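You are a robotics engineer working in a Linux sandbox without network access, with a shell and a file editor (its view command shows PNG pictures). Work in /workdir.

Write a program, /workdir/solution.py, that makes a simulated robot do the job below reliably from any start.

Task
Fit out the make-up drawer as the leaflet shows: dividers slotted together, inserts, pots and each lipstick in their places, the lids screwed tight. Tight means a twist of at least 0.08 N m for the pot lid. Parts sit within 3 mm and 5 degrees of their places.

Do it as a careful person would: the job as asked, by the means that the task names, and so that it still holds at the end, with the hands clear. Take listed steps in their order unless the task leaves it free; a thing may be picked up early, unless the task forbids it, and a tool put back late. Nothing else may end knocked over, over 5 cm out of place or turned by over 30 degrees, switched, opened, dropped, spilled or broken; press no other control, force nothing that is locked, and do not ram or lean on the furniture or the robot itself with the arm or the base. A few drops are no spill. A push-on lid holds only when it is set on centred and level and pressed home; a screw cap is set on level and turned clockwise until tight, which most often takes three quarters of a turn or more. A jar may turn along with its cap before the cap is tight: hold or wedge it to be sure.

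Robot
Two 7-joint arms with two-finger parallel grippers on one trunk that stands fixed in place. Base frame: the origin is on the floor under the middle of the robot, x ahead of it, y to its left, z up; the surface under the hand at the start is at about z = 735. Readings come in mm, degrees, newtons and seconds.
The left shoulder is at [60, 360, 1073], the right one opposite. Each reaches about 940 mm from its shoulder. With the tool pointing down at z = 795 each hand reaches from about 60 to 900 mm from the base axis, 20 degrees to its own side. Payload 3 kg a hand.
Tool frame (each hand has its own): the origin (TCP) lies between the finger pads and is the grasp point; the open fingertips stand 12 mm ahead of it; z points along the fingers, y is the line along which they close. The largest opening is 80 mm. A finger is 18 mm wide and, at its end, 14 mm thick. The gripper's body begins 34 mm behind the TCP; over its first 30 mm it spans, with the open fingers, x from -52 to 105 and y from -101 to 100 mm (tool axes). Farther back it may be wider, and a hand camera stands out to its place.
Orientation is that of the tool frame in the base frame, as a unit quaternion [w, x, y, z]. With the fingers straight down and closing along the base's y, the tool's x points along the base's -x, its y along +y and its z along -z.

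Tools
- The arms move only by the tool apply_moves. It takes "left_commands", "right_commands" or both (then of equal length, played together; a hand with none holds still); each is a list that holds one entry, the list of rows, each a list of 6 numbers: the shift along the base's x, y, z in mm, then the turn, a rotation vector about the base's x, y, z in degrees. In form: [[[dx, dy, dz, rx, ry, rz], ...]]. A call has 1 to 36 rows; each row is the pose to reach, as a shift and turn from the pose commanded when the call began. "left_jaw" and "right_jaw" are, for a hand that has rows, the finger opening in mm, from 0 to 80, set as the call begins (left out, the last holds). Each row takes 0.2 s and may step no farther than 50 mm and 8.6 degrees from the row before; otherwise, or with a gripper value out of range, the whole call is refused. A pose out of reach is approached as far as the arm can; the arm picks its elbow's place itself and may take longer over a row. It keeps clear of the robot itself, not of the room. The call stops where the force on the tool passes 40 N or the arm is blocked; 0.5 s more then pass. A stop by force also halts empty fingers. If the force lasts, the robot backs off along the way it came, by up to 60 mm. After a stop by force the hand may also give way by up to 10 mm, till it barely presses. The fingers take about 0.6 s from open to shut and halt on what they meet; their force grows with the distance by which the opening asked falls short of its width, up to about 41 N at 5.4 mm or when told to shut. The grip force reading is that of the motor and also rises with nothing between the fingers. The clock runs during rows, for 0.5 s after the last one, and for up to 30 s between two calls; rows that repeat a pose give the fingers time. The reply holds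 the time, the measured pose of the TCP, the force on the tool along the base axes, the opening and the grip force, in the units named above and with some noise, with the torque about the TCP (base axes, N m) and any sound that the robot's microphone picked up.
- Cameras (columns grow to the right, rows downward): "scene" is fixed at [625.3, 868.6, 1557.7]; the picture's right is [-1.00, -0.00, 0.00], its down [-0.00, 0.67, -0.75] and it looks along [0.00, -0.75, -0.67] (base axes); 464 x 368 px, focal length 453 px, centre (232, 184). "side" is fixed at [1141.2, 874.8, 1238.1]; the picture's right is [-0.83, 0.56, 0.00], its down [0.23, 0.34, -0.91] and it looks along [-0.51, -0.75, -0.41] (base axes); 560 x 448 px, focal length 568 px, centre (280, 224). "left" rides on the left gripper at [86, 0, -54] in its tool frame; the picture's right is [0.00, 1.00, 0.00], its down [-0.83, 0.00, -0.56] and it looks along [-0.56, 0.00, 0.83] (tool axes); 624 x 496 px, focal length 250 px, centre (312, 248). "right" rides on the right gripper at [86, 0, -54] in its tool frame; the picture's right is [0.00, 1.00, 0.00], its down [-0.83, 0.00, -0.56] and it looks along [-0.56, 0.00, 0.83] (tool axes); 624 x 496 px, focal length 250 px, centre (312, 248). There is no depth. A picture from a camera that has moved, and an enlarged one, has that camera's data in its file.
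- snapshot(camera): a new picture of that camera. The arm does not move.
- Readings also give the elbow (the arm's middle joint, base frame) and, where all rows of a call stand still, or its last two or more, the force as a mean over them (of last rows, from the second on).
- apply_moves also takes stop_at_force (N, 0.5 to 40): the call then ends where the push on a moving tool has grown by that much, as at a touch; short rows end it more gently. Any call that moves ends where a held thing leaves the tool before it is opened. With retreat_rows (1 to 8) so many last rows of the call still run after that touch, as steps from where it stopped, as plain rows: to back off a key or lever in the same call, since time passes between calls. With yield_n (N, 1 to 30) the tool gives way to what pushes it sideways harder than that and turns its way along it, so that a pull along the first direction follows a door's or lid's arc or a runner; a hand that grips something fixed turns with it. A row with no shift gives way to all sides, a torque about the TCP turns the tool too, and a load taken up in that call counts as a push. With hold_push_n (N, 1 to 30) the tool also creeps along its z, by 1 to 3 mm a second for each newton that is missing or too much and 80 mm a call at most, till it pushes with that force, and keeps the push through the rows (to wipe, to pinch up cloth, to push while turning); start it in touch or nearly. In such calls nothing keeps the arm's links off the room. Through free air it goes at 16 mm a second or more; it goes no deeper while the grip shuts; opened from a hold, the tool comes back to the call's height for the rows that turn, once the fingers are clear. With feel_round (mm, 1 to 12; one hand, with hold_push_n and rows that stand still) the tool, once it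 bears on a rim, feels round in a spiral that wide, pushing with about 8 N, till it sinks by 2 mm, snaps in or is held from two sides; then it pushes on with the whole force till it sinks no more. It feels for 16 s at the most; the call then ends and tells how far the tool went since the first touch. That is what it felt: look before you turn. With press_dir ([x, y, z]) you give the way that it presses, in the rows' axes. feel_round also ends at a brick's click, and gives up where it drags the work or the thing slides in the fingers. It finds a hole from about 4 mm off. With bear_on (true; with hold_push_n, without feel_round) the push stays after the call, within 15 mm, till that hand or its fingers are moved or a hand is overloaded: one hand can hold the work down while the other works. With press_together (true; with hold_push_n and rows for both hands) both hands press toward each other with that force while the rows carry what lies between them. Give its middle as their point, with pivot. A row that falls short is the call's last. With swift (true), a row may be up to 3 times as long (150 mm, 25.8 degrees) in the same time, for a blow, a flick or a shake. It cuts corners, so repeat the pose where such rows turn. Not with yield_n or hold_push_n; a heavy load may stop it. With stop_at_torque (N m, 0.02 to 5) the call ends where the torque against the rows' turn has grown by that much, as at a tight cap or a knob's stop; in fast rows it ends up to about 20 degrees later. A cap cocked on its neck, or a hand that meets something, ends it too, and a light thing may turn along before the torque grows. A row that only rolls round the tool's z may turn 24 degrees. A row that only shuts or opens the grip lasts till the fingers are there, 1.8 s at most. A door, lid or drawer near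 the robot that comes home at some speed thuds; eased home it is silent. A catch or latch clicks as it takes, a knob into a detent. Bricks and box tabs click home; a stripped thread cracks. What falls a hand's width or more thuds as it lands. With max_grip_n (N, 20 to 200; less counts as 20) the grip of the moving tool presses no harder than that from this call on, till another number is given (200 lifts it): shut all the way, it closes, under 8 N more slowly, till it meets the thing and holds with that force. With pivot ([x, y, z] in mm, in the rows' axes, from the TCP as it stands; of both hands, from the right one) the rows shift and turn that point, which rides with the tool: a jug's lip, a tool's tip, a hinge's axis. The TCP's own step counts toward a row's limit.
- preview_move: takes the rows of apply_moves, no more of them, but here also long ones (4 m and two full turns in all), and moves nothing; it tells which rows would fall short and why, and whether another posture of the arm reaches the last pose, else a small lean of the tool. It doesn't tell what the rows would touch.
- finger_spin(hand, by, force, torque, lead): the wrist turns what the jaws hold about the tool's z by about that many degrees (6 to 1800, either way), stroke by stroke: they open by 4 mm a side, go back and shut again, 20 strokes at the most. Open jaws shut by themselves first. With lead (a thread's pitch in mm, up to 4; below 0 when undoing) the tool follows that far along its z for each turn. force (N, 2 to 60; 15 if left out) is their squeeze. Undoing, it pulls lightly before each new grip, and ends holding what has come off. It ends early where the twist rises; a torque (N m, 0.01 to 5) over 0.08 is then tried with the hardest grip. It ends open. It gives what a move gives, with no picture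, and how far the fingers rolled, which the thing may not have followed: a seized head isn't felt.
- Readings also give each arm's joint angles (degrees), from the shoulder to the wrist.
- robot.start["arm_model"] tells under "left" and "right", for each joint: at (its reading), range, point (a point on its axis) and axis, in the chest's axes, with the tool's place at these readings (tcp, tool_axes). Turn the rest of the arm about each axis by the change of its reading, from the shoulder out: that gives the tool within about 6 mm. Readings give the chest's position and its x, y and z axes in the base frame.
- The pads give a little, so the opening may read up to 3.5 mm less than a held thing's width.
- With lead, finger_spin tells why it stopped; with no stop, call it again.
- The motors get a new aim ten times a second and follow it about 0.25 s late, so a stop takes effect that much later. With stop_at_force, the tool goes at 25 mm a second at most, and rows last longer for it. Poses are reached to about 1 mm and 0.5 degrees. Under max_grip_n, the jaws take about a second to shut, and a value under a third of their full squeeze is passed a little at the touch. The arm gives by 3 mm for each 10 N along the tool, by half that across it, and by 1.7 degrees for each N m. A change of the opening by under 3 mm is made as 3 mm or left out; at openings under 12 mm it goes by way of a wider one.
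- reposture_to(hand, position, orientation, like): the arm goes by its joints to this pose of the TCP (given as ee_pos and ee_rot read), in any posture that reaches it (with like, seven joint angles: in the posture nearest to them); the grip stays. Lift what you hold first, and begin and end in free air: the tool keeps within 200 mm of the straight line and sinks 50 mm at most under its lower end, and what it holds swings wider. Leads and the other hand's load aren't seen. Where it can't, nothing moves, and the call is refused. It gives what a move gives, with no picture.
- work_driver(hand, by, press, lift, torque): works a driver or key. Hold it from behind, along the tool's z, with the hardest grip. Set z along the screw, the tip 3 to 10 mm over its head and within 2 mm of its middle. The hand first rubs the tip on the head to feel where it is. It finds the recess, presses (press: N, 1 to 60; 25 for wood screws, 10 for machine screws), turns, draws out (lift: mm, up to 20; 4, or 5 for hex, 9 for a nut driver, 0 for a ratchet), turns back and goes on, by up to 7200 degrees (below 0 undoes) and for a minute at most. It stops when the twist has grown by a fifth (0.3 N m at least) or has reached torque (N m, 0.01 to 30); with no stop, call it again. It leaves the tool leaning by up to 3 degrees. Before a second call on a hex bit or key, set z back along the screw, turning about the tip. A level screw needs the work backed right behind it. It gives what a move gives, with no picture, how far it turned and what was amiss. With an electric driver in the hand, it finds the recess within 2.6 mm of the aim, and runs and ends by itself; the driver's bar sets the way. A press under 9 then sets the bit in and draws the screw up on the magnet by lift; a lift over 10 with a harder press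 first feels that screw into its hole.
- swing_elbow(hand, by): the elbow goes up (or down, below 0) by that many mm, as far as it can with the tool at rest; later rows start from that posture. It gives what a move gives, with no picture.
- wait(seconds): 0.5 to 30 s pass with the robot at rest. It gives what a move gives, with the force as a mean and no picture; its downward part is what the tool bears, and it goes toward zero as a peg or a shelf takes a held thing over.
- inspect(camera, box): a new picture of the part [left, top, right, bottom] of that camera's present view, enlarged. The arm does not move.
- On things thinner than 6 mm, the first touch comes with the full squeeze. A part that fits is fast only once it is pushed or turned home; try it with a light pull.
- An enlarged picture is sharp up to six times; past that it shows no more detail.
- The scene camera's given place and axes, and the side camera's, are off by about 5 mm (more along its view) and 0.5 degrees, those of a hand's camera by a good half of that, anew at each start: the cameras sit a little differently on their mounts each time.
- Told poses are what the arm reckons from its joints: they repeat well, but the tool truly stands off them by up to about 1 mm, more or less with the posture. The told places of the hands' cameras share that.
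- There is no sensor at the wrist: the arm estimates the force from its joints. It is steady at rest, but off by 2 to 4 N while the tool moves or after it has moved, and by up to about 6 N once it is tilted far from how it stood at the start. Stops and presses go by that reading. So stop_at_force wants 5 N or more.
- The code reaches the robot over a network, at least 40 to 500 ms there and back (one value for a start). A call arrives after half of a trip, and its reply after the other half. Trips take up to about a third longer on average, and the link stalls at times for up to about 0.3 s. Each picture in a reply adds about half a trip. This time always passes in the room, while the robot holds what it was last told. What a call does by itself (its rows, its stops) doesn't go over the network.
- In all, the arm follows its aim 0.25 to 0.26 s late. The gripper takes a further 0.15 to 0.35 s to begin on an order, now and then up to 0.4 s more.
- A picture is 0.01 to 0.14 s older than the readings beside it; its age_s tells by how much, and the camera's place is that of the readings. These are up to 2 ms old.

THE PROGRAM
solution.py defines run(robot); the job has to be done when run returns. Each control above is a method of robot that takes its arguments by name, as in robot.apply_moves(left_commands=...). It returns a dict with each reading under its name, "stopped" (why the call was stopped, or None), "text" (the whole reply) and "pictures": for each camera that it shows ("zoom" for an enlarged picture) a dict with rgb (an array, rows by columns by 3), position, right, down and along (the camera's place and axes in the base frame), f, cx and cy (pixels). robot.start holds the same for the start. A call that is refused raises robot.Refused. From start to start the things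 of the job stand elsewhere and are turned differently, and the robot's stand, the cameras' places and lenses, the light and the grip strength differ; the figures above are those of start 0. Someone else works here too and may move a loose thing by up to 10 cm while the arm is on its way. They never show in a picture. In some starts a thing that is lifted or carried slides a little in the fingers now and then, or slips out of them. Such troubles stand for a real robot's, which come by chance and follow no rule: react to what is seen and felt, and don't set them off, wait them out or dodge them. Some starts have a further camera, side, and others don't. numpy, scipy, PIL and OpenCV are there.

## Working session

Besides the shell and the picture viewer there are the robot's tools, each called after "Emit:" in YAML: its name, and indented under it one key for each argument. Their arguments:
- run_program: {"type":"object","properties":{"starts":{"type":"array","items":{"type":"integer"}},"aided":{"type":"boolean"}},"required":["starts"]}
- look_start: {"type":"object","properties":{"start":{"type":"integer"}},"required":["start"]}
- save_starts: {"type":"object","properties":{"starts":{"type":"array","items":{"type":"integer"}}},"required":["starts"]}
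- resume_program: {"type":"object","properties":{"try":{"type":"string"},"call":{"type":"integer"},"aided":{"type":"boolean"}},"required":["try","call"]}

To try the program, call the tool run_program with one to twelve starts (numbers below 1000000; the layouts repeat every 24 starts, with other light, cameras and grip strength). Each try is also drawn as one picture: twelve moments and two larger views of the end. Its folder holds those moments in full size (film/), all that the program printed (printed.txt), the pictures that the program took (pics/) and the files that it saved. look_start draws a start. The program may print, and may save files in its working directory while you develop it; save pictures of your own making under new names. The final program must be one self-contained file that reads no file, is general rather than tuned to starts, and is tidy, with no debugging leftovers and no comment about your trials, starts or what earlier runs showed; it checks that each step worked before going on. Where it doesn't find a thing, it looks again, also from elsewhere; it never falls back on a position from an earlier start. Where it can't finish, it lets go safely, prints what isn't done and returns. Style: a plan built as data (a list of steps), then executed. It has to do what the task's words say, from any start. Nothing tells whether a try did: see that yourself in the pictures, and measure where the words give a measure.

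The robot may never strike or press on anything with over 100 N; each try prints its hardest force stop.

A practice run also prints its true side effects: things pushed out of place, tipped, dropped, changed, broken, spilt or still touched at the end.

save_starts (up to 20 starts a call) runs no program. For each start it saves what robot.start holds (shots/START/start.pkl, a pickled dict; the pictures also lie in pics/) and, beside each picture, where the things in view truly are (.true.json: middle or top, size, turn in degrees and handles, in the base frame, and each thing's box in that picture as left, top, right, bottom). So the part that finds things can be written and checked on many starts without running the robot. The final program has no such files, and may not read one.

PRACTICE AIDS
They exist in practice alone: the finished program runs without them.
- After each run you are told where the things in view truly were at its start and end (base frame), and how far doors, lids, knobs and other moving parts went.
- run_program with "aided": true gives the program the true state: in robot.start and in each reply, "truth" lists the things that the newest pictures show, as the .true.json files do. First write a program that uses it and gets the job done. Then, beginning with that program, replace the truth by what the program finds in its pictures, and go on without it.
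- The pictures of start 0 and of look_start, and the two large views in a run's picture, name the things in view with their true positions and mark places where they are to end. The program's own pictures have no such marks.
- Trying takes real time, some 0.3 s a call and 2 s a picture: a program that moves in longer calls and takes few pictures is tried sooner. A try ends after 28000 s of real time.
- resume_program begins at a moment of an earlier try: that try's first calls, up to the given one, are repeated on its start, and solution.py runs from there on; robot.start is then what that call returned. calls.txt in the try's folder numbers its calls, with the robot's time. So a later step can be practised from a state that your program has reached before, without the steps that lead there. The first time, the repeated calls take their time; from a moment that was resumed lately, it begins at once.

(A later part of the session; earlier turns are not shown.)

```bash
cd /workdir && cat src/e_arm.py src/f_scene.py
```

```text
# ---------------------------------------------------------------- one arm

class Trouble(Exception):
    """Something went wrong that a fresh attempt may mend."""


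class Arm:
    """An arm with its gripper and camera. pose, width and force are its newest readings."""

    def __init__(self, robot, side):
        self.robot, self.side = robot, side
        self.sign = 1 if side == 'left' else -1
        model = robot.start['arm_model'][side]
        self.shoulder = np.add(robot.start['chest position'], model['point'][1])
        self.roll_range = model['range'][6]
        self.note(robot.start)
        self.lens = View(robot.snapshot(camera=side)['pictures'][side])
        self.camera = inv(self.pose) @ self.lens.told
        self.mount, self.white = np.eye(4), 210.0

    def note(self, reply):
        w, x, y, z = reply[self.side + '_ee_rot']
        self.pose = np.eye(4)
        self.pose[:3, :3], self.pose[:3, 3] = Rotation.from_quat([x, y, z, w]).as_matrix(), reply[self.side + '_ee_pos']
        self.width = reply[self.side + '_gripper_width']
        self.force = np.array(reply[self.side + '_wrist_force'])
        self.moment = np.array(reply[self.side + '_moment'])
        return reply['stopped']

    def posture(self, tool):
        """The wrist's distance from the shoulder, the arm's azimuth and the last joint's angle for a tool pose."""
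        axis = tool[:3, 2]
        flange = tool[:3, 3] - 207 * axis - self.shoulder
        outward = flange - (flange @ axis) * axis
        middle = np.mean(self.roll_range)
        roll = middle + wrap(self.sign * (heading_of(tool) - bearing(flange)) - middle)
        return norm(flange - 88 * outward / norm(outward)), bearing(flange), roll

    def strain(self, tool):
        """Zero for an easy pose, rising toward the arm's limits, infinite beyond them."""
        stretch, _, roll = self.posture(tool)
        spare = min(roll - self.roll_range[0], self.roll_range[1] - roll)
        if not 188 < stretch < 708 or spare < 12 or norm(tool[:2, 3]) < 230:
            return np.inf
        return max(0, stretch - 660) / 20 + max(0, 290 - stretch) / 20 + max(0, 45 - spare) / 10

    def strain_below(self, tool):
        """The worst strain on the way down to a pose."""
        return max(self.strain(tool), self.strain(at_height(tool, TABLE + 150)))

    def line(self, a, b, step=45.0, turn=8.0):
        """Poses from a straight to b, eased at both ends, turning the way that the last joint can."""
        (_, azimuth_a, roll_a), (_, azimuth_b, roll_b) = self.posture(a), self.posture(b)
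        swing = azimuth_b - azimuth_a + self.sign * (roll_b - roll_a)
        rest = untwist(inv(frame(yaw=swing) @ a) @ b) * [0, 0, 0, 1, 1, 1]
        shift = b[:3, 3] - a[:3, 3]
        count = int(max(norm(shift) / step, (abs(swing) + norm(rest)) / turn) + 0.5) + 1
        poses = []
        for t in np.r_[(np.arange(count) + 0.5) / count, 1]:
            poses.append(frame(yaw=t * swing) @ a @ twist(t * rest))
            poses[-1][:3, 3] = a[:3, 3] + t * shift
        return poses

    def commands(self, poses):
        rows, last = [], np.zeros(3)
        for pose in poses:
            turn = untwist(pose @ inv(self.pose))[3:]
            last = min(turn, turn * (1 - 360 / max(norm(turn), 1e-6)), key=lambda t: norm(t - last))
            rows.append(np.r_[pose[:3, 3] - self.pose[:3, 3], last].round(3).tolist())
        return {self.side + '_commands': [rows]}

    def reaches(self, waypoints):
        poses = [p for a, b in zip([self.pose] + waypoints, waypoints) for p in self.line(a, b, 2000, 120)]
        return 'every row is in reach' in self.robot.preview_move(**self.commands(poses[:36]))['text']

    def play(self, poses, jaw=None, **options):
        """Run through the poses, a row each. Tells why it was stopped, if it was."""
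        if jaw is not None:
            options[self.side + '_jaw'] = float(jaw)
        stopped = self.note(self.robot.apply_moves(**self.commands(poses), **options))
        if stopped and 'left the tool' in stopped:
            raise Trouble(f'something slipped out of the {self.side} hand')
        return stopped

    def go(self, target, step=45.0, jaw=None):
        """Move through free air."""
        for _ in range(2):
            poses = self.line(self.pose, target, step) + [target]
            for part in np.array_split(poses, len(poses) // 21 + 1):
                if self.play(part, jaw):
                    raise Trouble(f'the {self.side} arm was stopped on its way')
            if norm(self.pose[:3, 3] - target[:3, 3]) < 3 and norm(untwist(self.pose @ inv(target))[3:]) < 2:
                return
        raise Trouble(f'the {self.side} arm fell short')

    def feel(self, target, force=7.0, step=4.0):
        """Move slowly until something is touched. Tells whether it was."""
        poses = self.line(self.pose, target, max(step, norm(target[:3, 3] - self.pose[:3, 3]) / 30), 2.0)
        return bool(self.play(poses, stop_at_force=force))

    def jaws(self, opening):
        self.play([self.pose] * 5, opening)
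        return self.width

    def look(self, points=None):
        """A picture from the hand, enlarged on the points if there are any."""
        size = np.array(self.lens.rgb.shape[1::-1])
        low, high = np.zeros(2), size
        if points is not None:
            uv = self.lens.project(apply(self.lens.told @ inv(self.pose @ self.camera @ self.mount), points))
            low, high = np.clip([uv.min(0), uv.max(0)], 0, size)
            half = size * np.clip(((high - low + 12) / size).max(), 1 / 6, 1) / 2
            middle = np.clip((low + high) / 2, half, size - half)
            low, high = middle - half, middle + half
        if (high - low)[0] < 0.9 * size[0]:
            box = np.rint(np.r_[low, high]).astype(int).tolist()
            picture = self.robot.inspect(camera=self.side, box=box)['pictures']['zoom']
        else:
            picture = self.robot.snapshot(camera=self.side)['pictures'][self.side]
        view = View(picture, self.mount, self.white)
        self.pose = view.told @ inv(self.camera)
        view.blockers.append((hand_shape(self.width), self.pose))
        return view

    def aimed(self, target, height, heading, pitch):
        """The tool pose at a height from which the camera looks at a point."""
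        tool = tool_pose(0, 0, height, heading, pitch)
        camera = tool @ self.camera
        hit = camera[:3, 3] + camera[:3, 2] * (target[2] - camera[2, 3]) / camera[2, 2]
        return frame(*(target[:2] - hit[:2])) @ tool


# ---------------------------------------------------------------- what is where

class Thing:
    """A thing on the table. It rides along with its carrier, which is an arm, another thing or nothing."""

    def __init__(self, kind, pose, carrier=None):
        self.kind, self.shape, self.carrier = kind, kind.shape, carrier
        self.pose = pose

    @property
    def pose(self):
        return self.local if self.carrier is None else self.carrier.pose @ self.local

    @pose.setter
    def pose(self, pose):
        self.local = pose if self.carrier is None else inv(self.carrier.pose) @ pose

    def hand_to(self, carrier):
        pose, self.carrier = self.pose, carrier
        self.pose = pose

    @property
    def corners(self):
        return apply(self.pose, self.shape.corners)

    @property
    def outline(self):
        return hull(self.corners)


class Scene:
    """The two arms and all that is known of the things around them."""

    def __init__(self, robot):
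        self.robot = robot
        self.arms = [Arm(robot, 'left'), Arm(robot, 'right')]
        self.things, self.missing = [], []
        self.drawer = self.leaflet = self.rack = None

    def add(self, kind, pose, carrier=None):
        self.things.append(Thing(kind, pose, carrier))
        return self.things[-1]

    def bodies(self, *without):
        return [(t.shape, t.pose) for t in self.things if t not in without]

    def loose(self):
        """The parts that stand on the table."""
        return [t for t in self.things if t.carrier is None and t.kind.hold]

    def lose(self, *things):
        """Forget where some things are, so that they are sought anew."""
        for thing in things:
            self.things.remove(thing)
            self.missing.append(thing)
        raise Trouble('not where it was: ' + ', '.join(t.kind.name for t in things))

    # ---- moving about

    def clearance(self, points, *without):
        """How near any of the points come to the table or to a thing."""
        least = points[:, 2].min() - TABLE
        for thing in self.things:
            if thing not in without and not isinstance(thing.carrier, Arm):
                corners = thing.corners
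                near = points[((points > corners.min(0) - 25) & (points < corners.max(0) + 25)).all(1)]
                if len(near):
                    least = min(least, -thing.shape.depth(thing.pose, near).max())
        return least

    def other(self, arm):
        return self.arms[self.arms[0] is arm]

    def load(self, arm):
        return next((t for t in self.things if t.carrier is arm), None)

    def park(self, arm):
        spot = tool_pose(346, 525 * arm.sign, 1100, 0)
        if norm(arm.pose[:3, 3] - spot[:3, 3]) > 20:
            self.route(arm, spot)

    def travel(self, arm, target, jaw=None):
        """Take an arm to a pose, with the other one out of its way."""
        self.park(self.other(arm))
        self.route(arm, target, jaw)

    def route(self, arm, target, jaw=None):
        """Rise, cross over at the lowest height that clears everything, and come down."""
        held = self.load(arm)
        skin = hand_points(80 if held is None else round(arm.width))
        if held:
            skin = np.vstack([skin, apply(held.local, held.shape.corners)])
        lowest = min(apply(arm.pose, skin)[:, 2].min() - arm.pose[2, 3], apply(target, skin)[:, 2].min() - target[2, 3])
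        for height in TABLE - lowest + np.array([68, 84, 120, 170, 230, 290]):
            start, end = (at_height(p, max(p[2, 3], height)) for p in (arm.pose, target))
            swept = np.vstack([apply(p, skin) for p in arm.line(start, end, 25, 6)])
            if self.leaflet and self.clearance(swept) > 10:
                break
        if start[2, 3] > arm.pose[2, 3] + 3:
            arm.go(start)
        arm.go(end, jaw=jaw)
        if end[2, 3] > target[2, 3]:
            arm.go(target)

    def viewpoint(self, arm, target, height, turn=0.0):
        """A pose that the arm can take, at about that height and heading, to look at a point; None if there is none."""
        azimuth = bearing(target - arm.shoulder)
        for share, pitch, lift in itertools.product((1, 0.6, 0), (-12, 0, 12, 24), (0, 60)):
            tool = arm.aimed(target, height + lift, azimuth + share * turn, pitch)
            if arm.strain(tool) < 2 and self.clearance(apply(tool, hand_points(80))) > 25 and arm.reaches([tool]):
                return tool
        return None

    def glance(self, arm, target, height, turn=0.0, points=None):
        """A list with the picture from such a viewpoint, empty if there is none."""
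        self.park(self.other(arm))
        tool = self.viewpoint(arm, target, height, turn)
        if tool is None:
            return []
        self.travel(arm, tool, 80)
        return [arm.look(points)]

    def nearest_arm(self, point):
        return min(self.arms, key=lambda arm: norm(arm.shoulder - point))

    # ---- the first survey

    def find_drawer(self):
        pictures = self.robot.start['pictures'].values()
        found = max((spot_drawer(View(p)) for p in pictures), key=lambda f: f.score)
        for x, y in itertools.product((650, 400), (0, 400, -400)):
            if found.score < 0.6:
                aim = np.array([x, y, TABLE])
                found = max([found] + [spot_drawer(v) for v in self.glance(self.nearest_arm(aim), aim, HIGH)],
                            key=lambda f: f.score)
        if found.score < 0.5:
            raise Trouble('the drawer is not to be seen')
        self.drawer = self.add(DRAWER, levelled(found.pose, TABLE))

    def overview(self, arm):
        """Pictures from above of this arm's share of the table around the drawer."""
        aims = apply(self.drawer.pose, np.c_[disc(1, 8) * [280, 230], np.zeros(8)])
        stops = [(aim, 0) for aim in aims if self.nearest_arm(aim) is arm]
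        stops += [(self.drawer.pose[:3, 3], turn) for turn in (-60, 60)]
        return [view for aim, turn in stops for view in self.glance(arm, aim, HIGH, turn)]

    def calibrate(self, arm, views):
        """Learn from pictures of the empty drawer how the hand's camera truly sits and what white looks like in it."""
        fits = [calibrate(views, self.drawer.pose @ frame(yaw=turn)) for turn in (0, 180)]
        found, mount = max(fits, key=lambda f: f[0].score)
        if found.score < 0.45:
            raise Trouble(f'the {arm.side} camera does not make out the drawer')
        self.drawer.pose, arm.mount, arm.white = found.pose, mount, white_of(views, found.pose)
        for view in views:
            view.pose, view.white = view.told @ mount, arm.white

    def survey(self):
        self.things, self.leaflet = [], None
        self.find_drawer()
        arms = sorted(self.arms, key=lambda arm: -norm(arm.shoulder - self.drawer.pose[:3, 3]))
        shots = {arm: self.overview(arm) for arm in arms}
        for arm in arms:
            if shots[arm]:
                self.calibrate(arm, shots[arm])
        self.leaflet = self.find_leaflet(sum(shots.values(), []))
        for arm in arms[::-1]:
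            for turn, height in ((-120, 170), (-60, 130), (0, 110), (40, 150), (80, 130)):
                shots[arm] += self.glance(arm, self.drawer.pose[:3, 3], TABLE + height, turn * arm.sign)
            if shots[arm]:
                self.calibrate(arm, shots[arm])
        return sum(shots.values(), [])

    def candidates(self, kind, views, centre, half, count, *without):
        """Places near a centre that look like a kind of thing and are not taken by a known one."""
        step, yaws = {'leaflet': (8, range(0, 360, 5)), 'rack': (5, range(0, 360, 5)),
                      'lipstick stand': (3, range(0, 90, 10))}.get(kind.name, (3, [0]))
        known = [t for t in self.things if t not in without and not isinstance(t.carrier, Arm)]
        big = [(t.shape, t.pose) for t in known if t in (self.drawer, self.leaflet)]
        return scan(kind, views, centre, half, step, yaws, count, [t.outline for t in known], big)

    def find_leaflet(self, views):
        pose, match = self.candidates(LEAFLET, views, self.drawer.pose[:3, 3], 450, 1)[0]
        if match < 0.3:
            raise Trouble('the leaflet is not to be seen')
        return self.add(LEAFLET, fit(LEAFLET.shape, pose, views, [10, 10, 0, 0, 0, 3], [12, 12, 0, 0, 0, 4],
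                                     others=self.bodies(), reaches=(5, 4, 3)).pose)

    def find_rack(self, views):
        pose, match = self.candidates(RACK, views, self.drawer.pose[:3, 3], 520, 1)[0]
        if match < 0.45:
            raise Trouble('the rack of dividers is not to be seen')
        self.rack = self.add(RACK, pose)
        for y in RACK_SLOTS:
            self.add(LONG if y > 0 else SHORT, pose @ frame(0, y, RACK_FLOOR), self.rack)
        self.fit_rack(views, 12)

    def fit_holder(self, holder, pose, views, sigma, spans):
        """Fit the rack or the drawer together with the dividers that stand in it."""
        dividers = [t for t in self.things if t.carrier is holder and t.kind in (LONG, SHORT)]
        shape = holder.shape
        for divider in dividers:
            shape = shape.plus(divider.shape, divider.local)
        return fit(shape, pose, views, sigma, spans, others=self.bodies(holder, *dividers))

    def fit_rack(self, views, span):
        found = self.fit_holder(self.rack, self.rack.pose, views, [3, 3, 0, 0, 0, 2], [span, span, 0, 0, 0, span / 3])
        self.rack.pose = found.pose
        return found

    def find(self, kind, views, centre, half, count, *without):
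        """The poses of up to so many upright things of a kind, the surest first."""
        rated = []
        for pose, match in self.candidates(kind, views, centre, half, count + 2, *without):
            if match > 0.25:
                found = settle(kind, pose, views, self.bodies(*without))
                rated.append((match * found.score, found.pose))
        return [pose for rating, pose in sorted(rated, key=lambda r: -r[0]) if rating > 0.17][:count]

    def take_stock(self):
        """Find the drawer, the leaflet, the rack and all the loose parts."""
        views = self.survey()
        self.find_rack(views)
        for kind, count in STOCK:
            for pose in self.find(kind, views, self.drawer.pose[:3, 3], 540, count):
                self.add(kind, pose)
        self.table = hull(np.vstack([t.corners for t in self.loose() + [self.drawer]]))

    def seek(self, kind, centre):
        """Look for one more thing of a kind around a point. Tells whether it was found."""
        arm = self.nearest_arm(centre)
        views = [view for turn, height in ((0, 290), (-50, 220), (50, 220)) for view in self.glance(arm, centre, TABLE + height, turn)]
        return any([self.add(kind, pose) for pose in self.find(kind, views, centre, 150, 1)])

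    def seek_everywhere(self, kind):
        views = [view for arm in self.arms for view in self.overview(arm)]
        return any([self.add(kind, pose) for pose in self.find(kind, views, self.drawer.pose[:3, 3], 600, 1)])
```

```bash
cd /workdir && cat src/g_handle.py
```

```text
# ---------------------------------------------------------------- picking and placing

# A place for a thing: its host (None: the table), its pose in the host, the height there of the first edge that it
# has to pass on the way down, how exactly it is lined up over that edge, and how far aside it keeps until then.
Place = namedtuple('Place', 'host pose mouth room aside', defaults=((0, 0),))
# One way to carry a thing: the tool's pose in the thing's frame, the pose that the thing is to have in its host,
# the openings to take and to leave it with, and how far above that pose the fingers must let go.
Way = namedtuple('Way', 'arm grip goal opening release drop')


@lru_cache
def grips(shape, hold):
    """The tool poses that hold a thing, each with its cost."""
    found = []
    body = hand_points(80)[hand_points(80)[:, 2] < -30]
    for heading, offset, depth, pitch in itertools.product(hold.headings, hold.offsets, hold.depths, range(-28, 29, 7)):
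        height = hold.top - depth + depth / 2 * np.cos(np.radians(pitch)) + 9 * abs(np.sin(np.radians(pitch)))
        grip = frame(0, 0, height, heading) @ tool_pose(-offset, 0, 0, 0, pitch) @ frame(z=depth / 2 - FINGERTIP)
        if shape.depth(np.eye(4), apply(grip, body)).max() < -5:
            found.append((abs(pitch) / 7 + abs(offset) / 40 + (hold.depths[0] - depth) / 3, grip))
    return found


def frame_of(host):
    return np.eye(4) if host is None else host.pose


class Handler(Scene):
    """Takes things from the table and sets them into their places."""

    def hand_room(self, tool, opening, thing):
        return self.clearance(apply(tool, hand_points(opening)), thing)

    def opening_for(self, tool, thing):
        """The cost and the widest opening with which the fingers fit around a thing, or None."""
        for cost, slack, margin in ((0, 7, 3), (0.7, 4.5, 1.5), (2, 2.5, 0.7), (3, 1.5, 0.3)):
            opening = max(thing.kind.hold.width + 2 * slack, 13)
            if self.hand_room(tool, opening, thing) > margin:
                return cost, opening
        return None

    def release_for(self, tool, thing, place):
        """The cost, the opening and the drop with which the fingers can let go of a thing, or None."""
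        guided = min(0.55 * (place.mouth - place.pose[2, 3]), 15)
        for drop, (cost, slack) in itertools.product(np.arange(0, guided + 0.1, 2), ((0, 4), (0.3, 1.5))):
            opening = max(thing.kind.hold.width + 2 * slack, 13)
            if self.hand_room(raised(tool, drop), opening, thing) > 0.6:
                return cost + drop / 6, opening, drop
        return None

    def ways(self, thing, start, place):
        """The ways to carry a thing from a pose to a place, with their costs, the easiest first."""
        goals = [place.pose @ frame(yaw=turn) for turn in range(0, 360, thing.kind.period or 45)]
        options, order = [], itertools.count()
        for arm, (cost, grip) in itertools.product(self.arms, grips(thing.shape, thing.kind.hold)):
            cost += arm.strain_below(start @ grip) + (arm.pose[2, 3] > HIGH)
            if cost < np.inf:
                heapq.heappush(options, (cost, next(order), Way(arm, grip, None, None, None, None)))
        while options:
            cost, _, way = heapq.heappop(options)
            arm, take = way.arm, start @ way.grip
            if way.goal is None:
                taking = self.opening_for(take, thing)
                for goal in goals if taking else ():
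                    leave = frame_of(place.host) @ goal @ way.grip
                    more = taking[0] + arm.strain_below(leave) + abs(arm.posture(take)[2] - arm.posture(leave)[2]) / 150
                    if more < np.inf:
                        heapq.heappush(options, (cost + more, next(order), way._replace(goal=goal, opening=taking[1])))
            elif way.release is not None:
                yield cost, way
            elif leaving := self.release_for(frame_of(place.host) @ way.goal @ way.grip, thing, place):
                heapq.heappush(options, (cost + leaving[0], next(order), way._replace(release=leaving[1], drop=leaving[2])))

    def effort(self, thing, start, place):
        return next(self.ways(thing, start, place), [np.inf])[0]

    def choose(self, thing, place):
        """The easiest way that the robot confirms it can follow, or None."""
        for _, way in itertools.islice(self.ways(thing, thing.pose, place), 20):
            self.park(self.other(way.arm))
            take, leave = thing.pose @ way.grip, frame_of(place.host) @ way.goal @ way.grip
            over_take, over_leave = at_height(take, TABLE + 150), at_height(leave, TABLE + 150)
            if way.arm.reaches([over_take, take, over_take, over_leave, leave]):
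                log('way', thing.kind.name, way.arm.side, 'cost', float(_), 'at', way.grip[:2, 3], 'pitch', round(pitch_of(way.grip)), 'stretch', round(way.arm.posture(take)[0]), round(way.arm.posture(leave)[0]), way.opening, way.release, way.drop)
                return way
        return None

    # ---- picking

    def watch(self, arm, thing):
        """Make sure that the loose things around one are still where they were."""
        view, gone = arm.look(), []
        for other in self.loose():
            if apart(other.pose, thing.pose) < 160:
                found = fit(other.shape, other.pose, [view], [2, 2, 0, 0, 0, 3], [4, 4, 0, 0, 0, 6], others=self.bodies(other))
                log('  watch', other.kind.name, other is thing, found.score, found.count, float(self.candidates(other.kind, [view], other.pose[:3, 3], 8, 1, other)[0][1]))
                if found.count > 30 and found.score < 0.3:
                    gone.append(other)
        if gone:
            self.lose(*gone)

    def relook(self, arm, thing):
        """Find a standing thing anew from close by."""
        if thing.kind in (LONG, SHORT):
            views = [arm.look()]
            self.sight_host(thing.carrier, views)
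            found = fit(thing.shape, thing.pose, views, [2, 0.3, 0, 0, 0, 0.2], [5, 0, 0, 0, 0, 0], others=self.bodies(thing))
        else:
            view = arm.look(np.vstack([thing.corners + [x, y, 0] for x, y in square(12)]))
            found = settle(thing.kind, thing.pose, [view], self.bodies(thing))
        log('relook', thing.kind.name, untwist(inv(thing.pose) @ nearest_twin(found.pose, thing.pose, thing.kind.period)), found.score, found.count)
        if found.score < 0.35:
            self.lose(thing)
        thing.pose = nearest_twin(found.pose, thing.pose, thing.kind.period)

    def grasp(self, thing, way):
        arm, hold = way.arm, thing.kind.hold
        self.travel(arm, raised(thing.pose @ way.grip, hold.depths[0] + 60), way.opening)
        self.watch(arm, thing)
        self.relook(arm, thing)
        arm.go(raised(thing.pose @ way.grip, hold.depths[0] + 12))
        self.relook(arm, thing)
        if self.hand_room(thing.pose @ way.grip, way.opening, thing) < -0.5:
            raise Trouble(f'the fingers have no room around the {thing.kind.name}')
        if arm.feel(thing.pose @ way.grip):
            raise Trouble(f'the fingers met something on the way down to the {thing.kind.name}')
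        width = arm.jaws(0)
        log('grip', thing.kind.name, width, untwist(inv(thing.pose @ way.grip) @ arm.pose))
        if not max(hold.width - 5, 1.5) < width < hold.width + 2.5:
            arm.jaws(way.opening)
            raise Trouble(f'the fingers did not close on the {thing.kind.name}')

    def pick(self, thing, way):
        self.grasp(thing, way)
        thing.hand_to(way.arm)
        off = untwist(thing.local @ way.grip)
        thing.gripped = twist(off * [thing.kind is not POT, 0, 1, 0, 1, 0]) @ inv(way.grip)
        way.arm.go(raised(way.arm.pose, 25), 8)

    # ---- placing

    def sight_load(self, arm, thing, views):
        """Measure where the held thing sits in the hand: as it was gripped, unless a slide fits clearly better."""
        start, others = arm.pose @ thing.gripped, self.bodies(thing)
        pivot = frame(*arm.pose[:3, 3], heading_of(arm.pose))
        sigma = [0.5, 0.7, 0.3, 0.2, 0.2, 0.5] if thing.kind in (LONG, SHORT) else [1, 0.7, 0.7, 0.5, 1, 2]
        firm = fit(thing.shape, start, views, sigma, [1, 1, 0, 0, 0, 0], pivot, others)
        slid = max((fit(thing.shape, raised(start, -down), views, np.add(sigma, [0, 0, 2, 0, 2, 0]), [0, 1, 3, 0, 8, 0], pivot, others)
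                    for down in (2, 7, 12)), key=lambda f: f.score)
        best = slid if slid.score > firm.score + 0.08 else firm
        log('load', 'SLID' * (best is slid), *[x for f in (firm, slid) for x in (untwist(inv(pivot) @ f.pose @ inv(start) @ pivot), f.score)], best.count, arm.width)
        if best.score < 0.25:
            raise Trouble(f'the {thing.kind.name} is not to be seen in the hand')
        thing.pose = best.pose
        if best is slid:
            thing.gripped = thing.local

    def sight_host(self, host, views):
        """Measure anew where the drawer, the rack or a thing in the drawer stands."""
        level = levelled(host.pose, TABLE if host.carrier is None else TABLE + FLOOR)
        sigma = [3, 3, 1, 0.2, 0.2, 1] if host is self.drawer else [2, 2, 0.7, 0.2, 0.2, 2]
        found = self.fit_holder(host, level, views, sigma, [4, 4, 0, 0, 0, 0])
        log('host', host.kind.name, untwist(inv(level) @ found.pose), found.score, found.count)
        if found.score < 0.3:
            raise Trouble(f'the {host.kind.name} is not where it was')
        host.pose = found.pose

    def sight(self, arm, thing, host):
        views = [arm.look(None if host in (self.drawer, None) else host.corners), arm.look(thing.corners)]
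        self.sight_load(arm, thing, views)
        if host is not None:
            self.sight_host(host, views)

    def miss(self, thing, goal):
        """How far the thing's foot is from standing over a pose, at its worst corner."""
        foot = thing.shape.corners[thing.shape.corners[:, 2] < 1]
        return abs(apply(inv(goal) @ thing.pose, foot) - foot)[:, :2].max()

    def line_up(self, arm, thing, place, way):
        """Bring the held thing exactly over the mouth of its place."""
        for _ in range(6):
            self.sight(arm, thing, place.host)
            goal = frame_of(place.host) @ at_height(way.goal, place.mouth + 2.5)
            log('miss', self.miss(thing, goal), thing.pose[2, 3] - goal[2, 3])
            if self.miss(thing, goal) < place.room and abs(thing.pose[2, 3] - goal[2, 3]) < 1.5:
                return
            arm.feel(goal @ inv(thing.local), step=2)

    def lower(self, arm, thing, place, way):
        """Lower the lined-up thing into its place. Tells whether it went all the way in."""
        if thing.kind in (LONG, SHORT):
            # An end that misses its groove tips the divider in the fingers with hardly any force.
            arm.feel(raised(arm.pose, -13), step=1.5)
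            self.sight_load(arm, thing, [arm.look()])
            if tilt_of(thing.pose) > 2.5:
                return False
        bottom = (frame_of(place.host) @ way.goal)[2, 3] + way.drop
        touched = arm.feel(raised(arm.pose, bottom - thing.pose[2, 3] - 3 * (way.drop == 0)), step=1.5)
        log('down', touched, thing.pose[2, 3] - bottom, untwist(inv(frame_of(place.host) @ way.goal) @ thing.pose), arm.force)
        return thing.pose[2, 3] - bottom < 2.5

    def put(self, thing, place, way):
        arm = way.arm
        gate = frame(*place.aside) @ at_height(way.goal, place.mouth + 2.5)
        above = frame_of(place.host) @ gate
        self.travel(arm, at_height(above, max(TABLE + 72, above[2, 3] + 20)) @ inv(thing.local))
        self.sight(arm, thing, place.host)
        if arm.feel(frame_of(place.host) @ gate @ inv(thing.local)):
            raise Trouble(f'the {thing.kind.name} met something on its way down')
        for _ in range(4):
            self.line_up(arm, thing, place, way)
            start = arm.pose
            if self.lower(arm, thing, place, way):
                break
            log('RETRY')
            arm.go(raised(start, 3), 4)
        else:
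            raise Trouble(f'the {thing.kind.name} did not go in')
        arm.jaws(way.release)
        thing.hand_to(place.host)
        thing.local = way.goal
        arm.go(raised(arm.pose, thing.kind.hold.depths[0] + 35), 8)

    def check(self, arm, thing, pose):
        """How a thing in the drawer sits against a pose in its host, as a shift and a turn."""
        views = [arm.look(), arm.look(thing.corners)]
        self.sight_host(self.drawer, views)
        found = fit(thing.shape, thing.pose, views, [2, 2, 0.7, 0.3, 0.3, 3], [3 * (thing.kind not in (LONG, SHORT)), 3, 0, 0, 0, 4],
                    others=self.bodies(thing))
        off = untwist(inv(nearest_twin(thing.carrier.pose @ pose, found.pose, thing.kind.period)) @ found.pose)
        log('check', thing.kind.name, off, found.score, found.count)
        return found, off
```

```bash
cd /workdir && cat src/h_job.py src/i_plan.py x_dev.py x_run.py mk.py mkres.py
```

```text
# ---------------------------------------------------------------- the job

PUSH, LIGHT_PUSH, STOP_TORQUE, PRESS_OPENING = 24, 6, 0.15, 20


def pressing(top, heading, pitch):
    """The tool pose at which the lowest edge of the fingertips lies across a point."""
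    return tool_pose(*top, heading, pitch) @ frame(-9 * np.sign(pitch), 0, -FINGERTIP)


class Job(Handler):
    """Carries out the steps of the plan. parts holds the things that are in their places, by name."""

    def begin(self, step):
        self.take_stock()
        self.parts = {'drawer': self.drawer}
        self.rack_home = self.rack.pose

    def place_of(self, step):
        return step.place._replace(host=self.parts[step.place.host])

    # ---- bringing things within reach

    def rack_room(self, pose):
        """How near the rack and its dividers would come to other things at a pose."""
        riders = [t for t in self.things if t.carrier is self.rack]
        points = np.vstack([apply(pose @ t.local, t.shape.points) for t in riders] + [apply(pose, self.rack.shape.points)])
        return self.clearance(np.c_[points[:, :2], np.full(len(points), TABLE + 10)], self.rack, *riders)

    def shift_rack(self, divider, place):
        """Slide and turn the rack a little, holding it by a divider, so that another one comes within reach."""
        start, best = self.rack.pose, (np.inf, None)
        wanted = [t for t in self.things if t.carrier is self.rack and t.kind is divider.kind]
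        for shift, turn in itertools.product(range(-40, 41, 10), range(-24, 25, 6)):
            path = [start @ frame(0, share * shift, 0, share * turn) for share in np.linspace(0.1, 1, 10)]
            near_home = apart(path[-1], self.rack_home) < 42 and abs(yaw_of(inv(self.rack_home) @ path[-1])) < 25
            if near_home and min(map(self.rack_room, path[1::2])) > 3:
                self.rack.pose = path[-1]
                cost = max(self.effort(t, t.pose, place) for t in wanted) + abs(shift) / 20 + abs(turn) / 12
                self.rack.pose = start
                best = min(best, (cost, path), key=lambda option: option[0])
        if best[1] is None:
            raise Trouble('the rack cannot be brought within reach')
        log('shift rack', best[0], untwist(inv(start) @ best[1][-1]))
        handle = min((t for t in self.things if t.carrier is self.rack),
                     key=lambda t: norm(t.pose[:3, 3] - self.nearest_arm(start[:3, 3]).shoulder))
        way = self.choose(handle, Place(None, best[1][-1] @ handle.local, 0, 0))
        if way is None:
            raise Trouble('the rack is out of reach')
        self.grasp(handle, way)
        arm, grip = way.arm, inv(start) @ way.arm.pose
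        arm.play([pose @ grip for pose in best[1] + best[1][-1:]], stop_at_force=15)
        self.rack.pose = levelled(arm.pose @ inv(grip), TABLE)
        arm.jaws(way.opening)
        arm.go(raised(arm.pose, 90), 15)
        self.fit_rack([arm.look()], 15)

    def free_spots(self, thing):
        """Poses on the table, among the other things, with room for a thing and the fingers."""
        points = ground(self.drawer.pose[:3, 3], 500, 20, TABLE + 10).reshape(-1, 3)
        outlines = [t.outline for t in self.things if t is not thing and t.carrier is None]
        return [frame(x, y, TABLE, yaw) for x, y, _ in points if gap(square(1, x, y), self.table) < -30
                and min(gap(disc(50) + [x, y], outline) for outline in outlines) > 0 for yaw in (0, 45)]

    def relay(self, thing, place):
        """Set a thing down where another grip, or the other arm, can take it on to its place."""
        stops = [Place(None, spot, TABLE, 3) for spot in self.free_spots(thing)]
        costs = [self.effort(thing, thing.pose, stop) + self.effort(thing, stop.pose, place) for stop in stops]
        for k in np.argsort(costs)[:5]:
            if costs[k] < np.inf and (way := self.choose(thing, stops[k])):
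                log('relay to', stops[k].pose[:2, 3], costs[k], len(stops))
                self.pick(thing, way)
                self.put(thing, stops[k], way)
                return
        raise Trouble(f'the {thing.kind.name} is out of reach')

    # ---- putting things in

    def supply(self, kind, place):
        """The thing of a kind, not yet used, that is the easiest to carry to a place."""
        while self.missing:
            thing = self.missing.pop()
            found = thing.kind.marks and self.seek(thing.kind, thing.pose[:3, 3])
            log('sought', thing.kind.name, found, self.things[-1].pose[:3, 3] - thing.pose[:3, 3])
        for _ in range(2):
            spare = [t for t in self.things if t.kind is kind and t not in self.parts.values()]
            if spare:
                return min(spare, key=lambda t: self.effort(t, t.pose, place) if len(spare) > 1 else 0)
            if not kind.marks or not self.seek_everywhere(kind):
                raise Trouble(f'no {kind.name} is to be found')

    def carry(self, thing, place):
        way = self.choose(thing, place)
        if way is None:
            (self.shift_rack if thing.carrier is self.rack else self.relay)(thing, place)
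            way = self.choose(thing, place)
        if way is None:
            raise Trouble(f'the {thing.kind.name} is out of reach')
        self.pick(thing, way)
        self.put(thing, place, way)
        return way.arm

    def fit_in(self, step):
        place = self.place_of(step)
        thing = self.supply(step.kind, place)
        arm = self.carry(thing, place)
        self.check(arm, thing, place.pose)
        self.parts[step.name] = thing

    # ---- screwing lids tight

    def stroke_for(self, lid):
        """The length, the arm, the first heading and the pitch of a long clockwise stroke on top of a lid."""
        top, best = np.r_[lid.pose[:2, 3], TABLE + FLOOR + LID_SEATED + LID_HEIGHT], (0, None)
        skin = hand_points(PRESS_OPENING)
        for pitch, arm in itertools.product((0, 7, -7, 14, -14, 17, 20), sorted(self.arms, key=lambda arm: arm.pose[2, 3] > HIGH)):
            headings = bearing(top - arm.shoulder) + np.sort(arm.sign * np.arange(*arm.roll_range, 8))[::-1]
            tools = [pressing(top, heading, pitch) for heading in headings]
            free = [arm.strain_below(tool) < np.inf and self.clearance(apply(tool, skin), lid, lid.carrier) > -0.5 for tool in tools]
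            for ok, run in itertools.groupby(zip(headings, free), key=lambda pair: pair[1]):
                run = [heading for heading, _ in run]
                if ok and run[0] - run[-1] - 8 > best[0]:
                    best = (run[0] - run[-1] - 8, arm, run[0] - 4, pitch)
            if best[0] >= 70:
                break
        if best[1] is None:
            raise Trouble('the lid is out of reach')
        return best

    def sight_pot(self, arm, lid):
        """Measure anew where a pot stands with its lid on."""
        pot = lid.carrier
        views = [arm.look(np.vstack([pot.corners, lid.corners]))]
        level = levelled(pot.pose, TABLE + FLOOR)
        found = fit(pot.shape.plus(lid.shape, lid.local), level, views, [2, 2, 0.3, 0, 0, 3], [5, 5, 0, 0, 0, 7], others=self.bodies(lid, pot))
        log('pot', untwist(inv(self.drawer.pose) @ found.pose), found.score, found.count)
        if found.score < 0.35:
            raise Trouble('the lid is not on its pot')
        pot.pose = found.pose

    def hover(self, arm, lid, heading, pitch):
        self.travel(arm, raised(pressing(apply(lid.pose, [0, 0, LID_HEIGHT]), heading, pitch), 28), PRESS_OPENING)

    def rub(self, arm, lid, centre, turn, push, **options):
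        """Press the fingertips on a lid, draw it to a centre and turn it there. Gives the turn and whether it was stopped."""
        tool = pressing(apply(lid.pose, [0, 0, LID_HEIGHT]), heading_of(arm.pose), round(pitch_of(arm.pose) / 3) * 3)
        arm.go(raised(tool, 4), 8)
        if not arm.feel(raised(tool, -8), 6, 1.5):
            raise Trouble('the fingers did not meet the lid')
        lid.pose = raised(lid.pose, arm.pose[2, 3] - tool[2, 3])
        touch, down = inv(frame(*lid.pose[:2, 3])) @ arm.pose, dict(hold_push_n=push, press_dir=[0, 0, -1])
        arm.play([arm.pose] * 6, **down)
        start, turns = arm.pose, np.linspace(0, turn, int(abs(turn) / 8.3) + 2)
        rows = [at_height(frame(*centre, 0, angle) @ touch, start[2, 3]) for angle in np.r_[turns, turn]]
        stopped = arm.play(rows, **down, **options)
        turned = turn + wrap(heading_of(arm.pose) - heading_of(start) - turn / 2) - turn / 2
        log('rub', arm.side, round(pitch_of(tool)), turn, 'turned', turned, bool(stopped), 'z', lid.local[2, 3], arm.pose[2, 3] - start[2, 3], 'off', start[:3, 3] - tool[:3, 3], arm.pose[:2, 3] - (frame(*centre, 0, turned) @ touch)[:2, 3], arm.force)
        arm.play([raised(arm.pose, dz) for dz in (4, 12, 22, 32, 32)])
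        return turned, bool(stopped)

    def tighten(self, step):
        """Turn a lid clockwise until the torque rises, and once more to be sure that it does at once."""
        lid, limit, total = self.parts[step.name], 280, 0
        for _ in range(24):
            length, arm, heading, pitch = self.stroke_for(lid)
            self.hover(arm, lid, heading, pitch)
            self.sight_pot(arm, lid)
            centre = (self.drawer.pose @ step.place.pose)[:2, 3]
            turned, stopped = self.rub(arm, lid, centre, -min(length, limit), PUSH, stop_at_torque=STOP_TORQUE)
            total -= turned
            lid.local = frame(z=max(lid.local[2, 3] + turned * THREAD / 360, LID_SEATED))
            low = lid.local[2, 3] < LID_SEATED + 2
            if low and stopped and limit < 90:
                log('TIGHT after', total)
                return
            limit = 40 if low and (stopped or total > 900) else 280
        raise Trouble('the lid does not come tight')

    def centre(self, step):
        """Draw a closed pot back to the middle of its cell, with a push too light to loosen the lid."""
        lid = self.parts[step.name]
        length, arm, heading, pitch = self.stroke_for(lid)
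        for _ in range(6):
            self.hover(arm, lid, heading - min(length / 2, 40), pitch)
            self.sight_host(self.drawer, [arm.look()])
            self.sight_pot(arm, lid)
            goal = nearest_twin(self.drawer.pose @ step.place.pose, lid.carrier.pose, 90)
            turn = yaw_of(inv(lid.carrier.pose) @ goal)
            if apart(goal, lid.carrier.pose) < 1.5 and abs(turn) < 2.5:
                return
            self.rub(arm, lid, goal[:2, 3], turn, LIGHT_PUSH)
        raise Trouble('the pot does not stay in the middle of its cell')

    # ---- the frame around the steps

    def clear_hands(self):
        """Set down and let go whatever a hand holds, and raise the hands."""
        for arm in self.arms:
            thing = self.load(arm)
            if thing:
                if arm.jaws(0) > 1.5:
                    arm.feel(raised(arm.pose, TABLE - 3 - thing.corners[:, 2].min()))
                    arm.jaws(max(thing.kind.hold.width + 6, 13))
                log('LET GO', thing.kind.name, thing.pose[:3, 3] - [0, 0, TABLE])
                thing.hand_to(None)
                self.things.remove(thing)
                self.missing.append(thing)
            if arm.pose[2, 3] < TABLE + 140:
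                arm.play(arm.line(arm.pose, at_height(arm.pose, TABLE + 150), 12))

    def attempt(self, step):
        """Carry out a step, mending what goes wrong. Tells whether it is done."""
        for _ in range(6):
            try:
                step.action(self, step)
                return True
            except (Trouble, self.robot.Refused) as trouble:
                print(f'{step.name}: {trouble}')
                log('TROUBLE', step.name, trouble)
                self.clear_hands()
        return False


# ---------------------------------------------------------------- the plan, in the leaflet's order

Step = namedtuple('Step', 'name action kind place', defaults=(None, None))


def groove(x, y, yaw):
    return Place('drawer', frame(x, y, FLOOR, yaw), RIM, 0.6)


def cell(x, y, room):
    return Place('drawer', frame(x, y, FLOOR), GRID, room, (-2.5 * np.sign(x) * (abs(x) > 90), -2.5 * np.sign(y)))


def hole(x, y):
    return Place('lipstick stand', frame(x, y, 12 if y > 0 else 6), 40 if y > 0 else 33, 0.4)


CORNERS = {'back left': (-96, 64), 'back right': (96, 64), 'front left': (-96, -64), 'front right': (96, -64)}
PLAN = [
    Step('survey', Job.begin),
    Step('back long divider', Job.fit_in, LONG, groove(0, 32, 0)),
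    Step('front long divider', Job.fit_in, LONG, groove(0, -32, 0)),
    Step('left short divider', Job.fit_in, SHORT, groove(-64, 0, 90)),
    Step('middle short divider', Job.fit_in, SHORT, groove(0, 0, 90)),
    Step('right short divider', Job.fit_in, SHORT, groove(64, 0, 90)),
    Step('pin caddy', Job.fit_in, CADDY, cell(-32, -64, 0.6)),
    Step('ring pad', Job.fit_in, PAD, cell(32, 0, 0.6)),
    Step('lipstick stand', Job.fit_in, STAND, cell(-32, 64, 0.6)),
    Step('red lipstick', Job.fit_in, RED, hole(-13.5, -13.5)),
    Step('orange lipstick', Job.fit_in, ORANGE, hole(13.5, -13.5)),
    Step('black lipstick', Job.fit_in, BLACK, hole(-13.5, 13.5)),
    Step('blue lipstick', Job.fit_in, BLUE, hole(13.5, 13.5)),
    *[Step(f'{corner} pot', Job.fit_in, POT, cell(*xy, 0.8)) for corner, xy in CORNERS.items()],
    *[step for corner, xy in CORNERS.items() for step in (
        Step(f'{corner} lid', Job.fit_in, LID, Place(f'{corner} pot', frame(z=LID_RESTING), POT_HEIGHT, 0.4)),
        Step(f'{corner} lid', Job.tighten, LID, cell(*xy, 0)),
        Step(f'{corner} lid', Job.centre, LID, cell(*xy, 0)))],
]


def run(robot):
    job = Job(robot)
    for number, step in enumerate(PLAN):
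        if not job.attempt(step):
            print('Not done:', ', '.join(dict.fromkeys(later.name for later in PLAN[number:])))
            break
    for arm in job.arms:
        job.park(arm)
import pickle, time, traceback, base64
LOG=open('log.txt','w'); REC=[]; CALLS=[0]
def log(*a):
    f=lambda x: np.array2string(np.asarray(x,float),precision=2,suppress_small=True,max_line_width=200) if isinstance(x,(np.ndarray,float,np.floating)) else str(x)
    LOG.write(f'[{CALLS[0]}/{len(REC)}] '+' '.join(f(x) for x in a)+'\n'); LOG.flush()
class Counting:
    def __init__(s,r): s._r=r; s.start=r.start; s.Refused=r.Refused
    def __getattr__(s,n):
        g=getattr(s._r,n)
        def call(**k):
            CALLS[0]+=1; r=g(**k)
            if not isinstance(r,dict): return r
            if r.get('stopped') and 'as was asked' not in str(r['stopped']): log('   stopped:',str(r['stopped'])[:160])
            for key in r:
                if 'sound' in key or 'heard' in key: log('   sound:',r[key])
            s.last=r
            for line in str(r['text'] if isinstance(r,dict) else '').splitlines():
                if any(w in line.lower() for w in ('sound','heard','microphone','crack','thud','click')): log('   TEXT:',line[:200])
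            return r
        return call
SCENE=[None]
def state_of(sc):
    idx=lambda c: c.side if isinstance(c,Arm) else sc.things.index(c) if c in sc.things else None
    return dict(things=[(t.kind.name,t.local,idx(t.carrier)) for t in sc.things],gripped=[getattr(t,'gripped',None) for t in sc.things],parts={n:sc.things.index(t) for n,t in getattr(sc,'parts',{}).items() if t in sc.things},extra={k:getattr(sc,k,None) for k in ('table','rack_home')},arms=[dict(mount=a.mount,white=a.white,camera=a.camera,shoulder=a.shoulder,roll_range=a.roll_range,pose=a.pose,width=a.width) for a in sc.arms])
_look=Arm.look
def look(self,points=None):
    v=_look(self,points)
    REC.append(dict(jpg=cv2.imencode('.jpg',v.rgb,[1,97])[1],told=v.told,pose=v.pose,white=v.white,f=v.focal,centre=v.centre,tool=self.pose,width=self.width,side=self.side,call=CALLS[0],state=state_of(SCENE[0]) if SCENE[0] else None)); return v
Arm.look=look
MARKS={}
def mark(sc,name): MARKS[name]=(CALLS[0],state_of(sc)); log('== mark',name)
def restore(cls,robot,st):
    sc=cls.__new__(cls); sc.robot=robot; sc.arms=[]; sc.things=[]
    for side,d in zip(('left','right'),st['arms']):
        a=Arm.__new__(Arm); a.robot=robot; a.side=side; a.sign=1 if side=='left' else -1; a.__dict__.update(d)
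        if robot is not None:
            r=robot.wait(seconds=0.5); a.note(r); a.lens=View(robot.snapshot(camera=side)['pictures'][side])
        sc.arms.append(a)
    K={k.name:k for k in globals().values() if isinstance(k,Kind)}
    for n,l,c in st['things']: sc.add(K[n],l)
    for t,(n,l,c) in zip(sc.things,st['things']):
        t.carrier=None if c is None else sc.arms[c=='right'] if isinstance(c,str) else sc.things[c]; t.local=l
    one=lambda k: next((t for t in sc.things if t.kind is k),None)
    sc.drawer,sc.leaflet,sc.rack=one(DRAWER),one(LEAFLET),one(RACK)
    sc.missing=[]; sc.parts={n:sc.things[i] for n,i in st.get('parts',{}).items()}; sc.__dict__.update(st.get('extra',{}))
    for t,g in zip(sc.things,st.get('gripped',[])): t.gripped=g
    return sc
def dump(): pickle.dump(dict(rec=REC,marks=MARKS),open('rec.pkl','wb'))
def run(robot):
    t0=time.time(); G=globals(); fails=[]
    try:
        sc=restore(Job,Counting(robot),STATE) if 'STATE' in G else Job(Counting(robot)); SCENE[0]=sc
        for n,step in enumerate(PLAN):
            if not G.get('FIRST',0)<=n<G.get('LAST',99): continue
            mark(sc,f's{n}'); log('#### STEP',n,step.name,step.action.__name__,round(time.time()-t0))
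            if step.place and step.place.host not in sc.parts or step.action in (Job.tighten,Job.centre) and step.name not in sc.parts or not sc.attempt(step):
                fails.append(step.name); log('FAILED',step.name)
                if n<6: break
        mark(sc,'end')
        if 'LAST' not in G: sc.glance(sc.nearest_arm(sc.drawer.pose[:3,3]),sc.drawer.pose[:3,3],TABLE+220)
        for arm in sc.arms: sc.park(arm)
    except Exception: log(traceback.format_exc()); print('CRASH')
    print('fails',fails,'calls',CALLS[0],'pics',len(REC),'time',round(time.time()-t0)); dump()
#!/usr/bin/env python3
"""build solution.py: src (+ optional dev tail)"""
import sys,glob
src=''.join(open(f).read() for f in sorted(glob.glob('/workdir/src/*.py')))
for t in sys.argv[1:]: src+='\n\n'+open(t).read()
open('/workdir/solution.py','w').write(src); compile(src,'solution.py','exec'); print(len(src.splitlines()),'lines')
"""mkres.py run step [last] [tail]: solution.py that restores the state before a step; prints the call to resume from"""
import sys,pickle,base64,subprocess
run,n=sys.argv[1],sys.argv[2]; rest=sys.argv[3:]
d=pickle.load(open(f'/workdir/runs/{run}/rec.pkl','rb')); call,st=d['marks']['s'+n if n.isdigit() else n]
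last=[f'LAST={a}\n' for a in rest if a.isdigit()]; tail=[a for a in rest if not a.isdigit()] or ['/workdir/x_run.py']
open('/workdir/tmp/_state.py','w').write(f'STATE=pickle.loads(base64.b64decode({base64.b64encode(pickle.dumps(st))!r}))\nCALLS[0]={call}\nFIRST={n if n.isdigit() else 0}\n'+''.join(last))
subprocess.run(['python3','/workdir/mk.py','/workdir/x_dev.py','/workdir/tmp/_state.py']+tail); print('resume',run,'call',call)
```

```bash
cd /workdir && python3 mk.py x_dev.py x_run.py
```

```text
1637 lines
```

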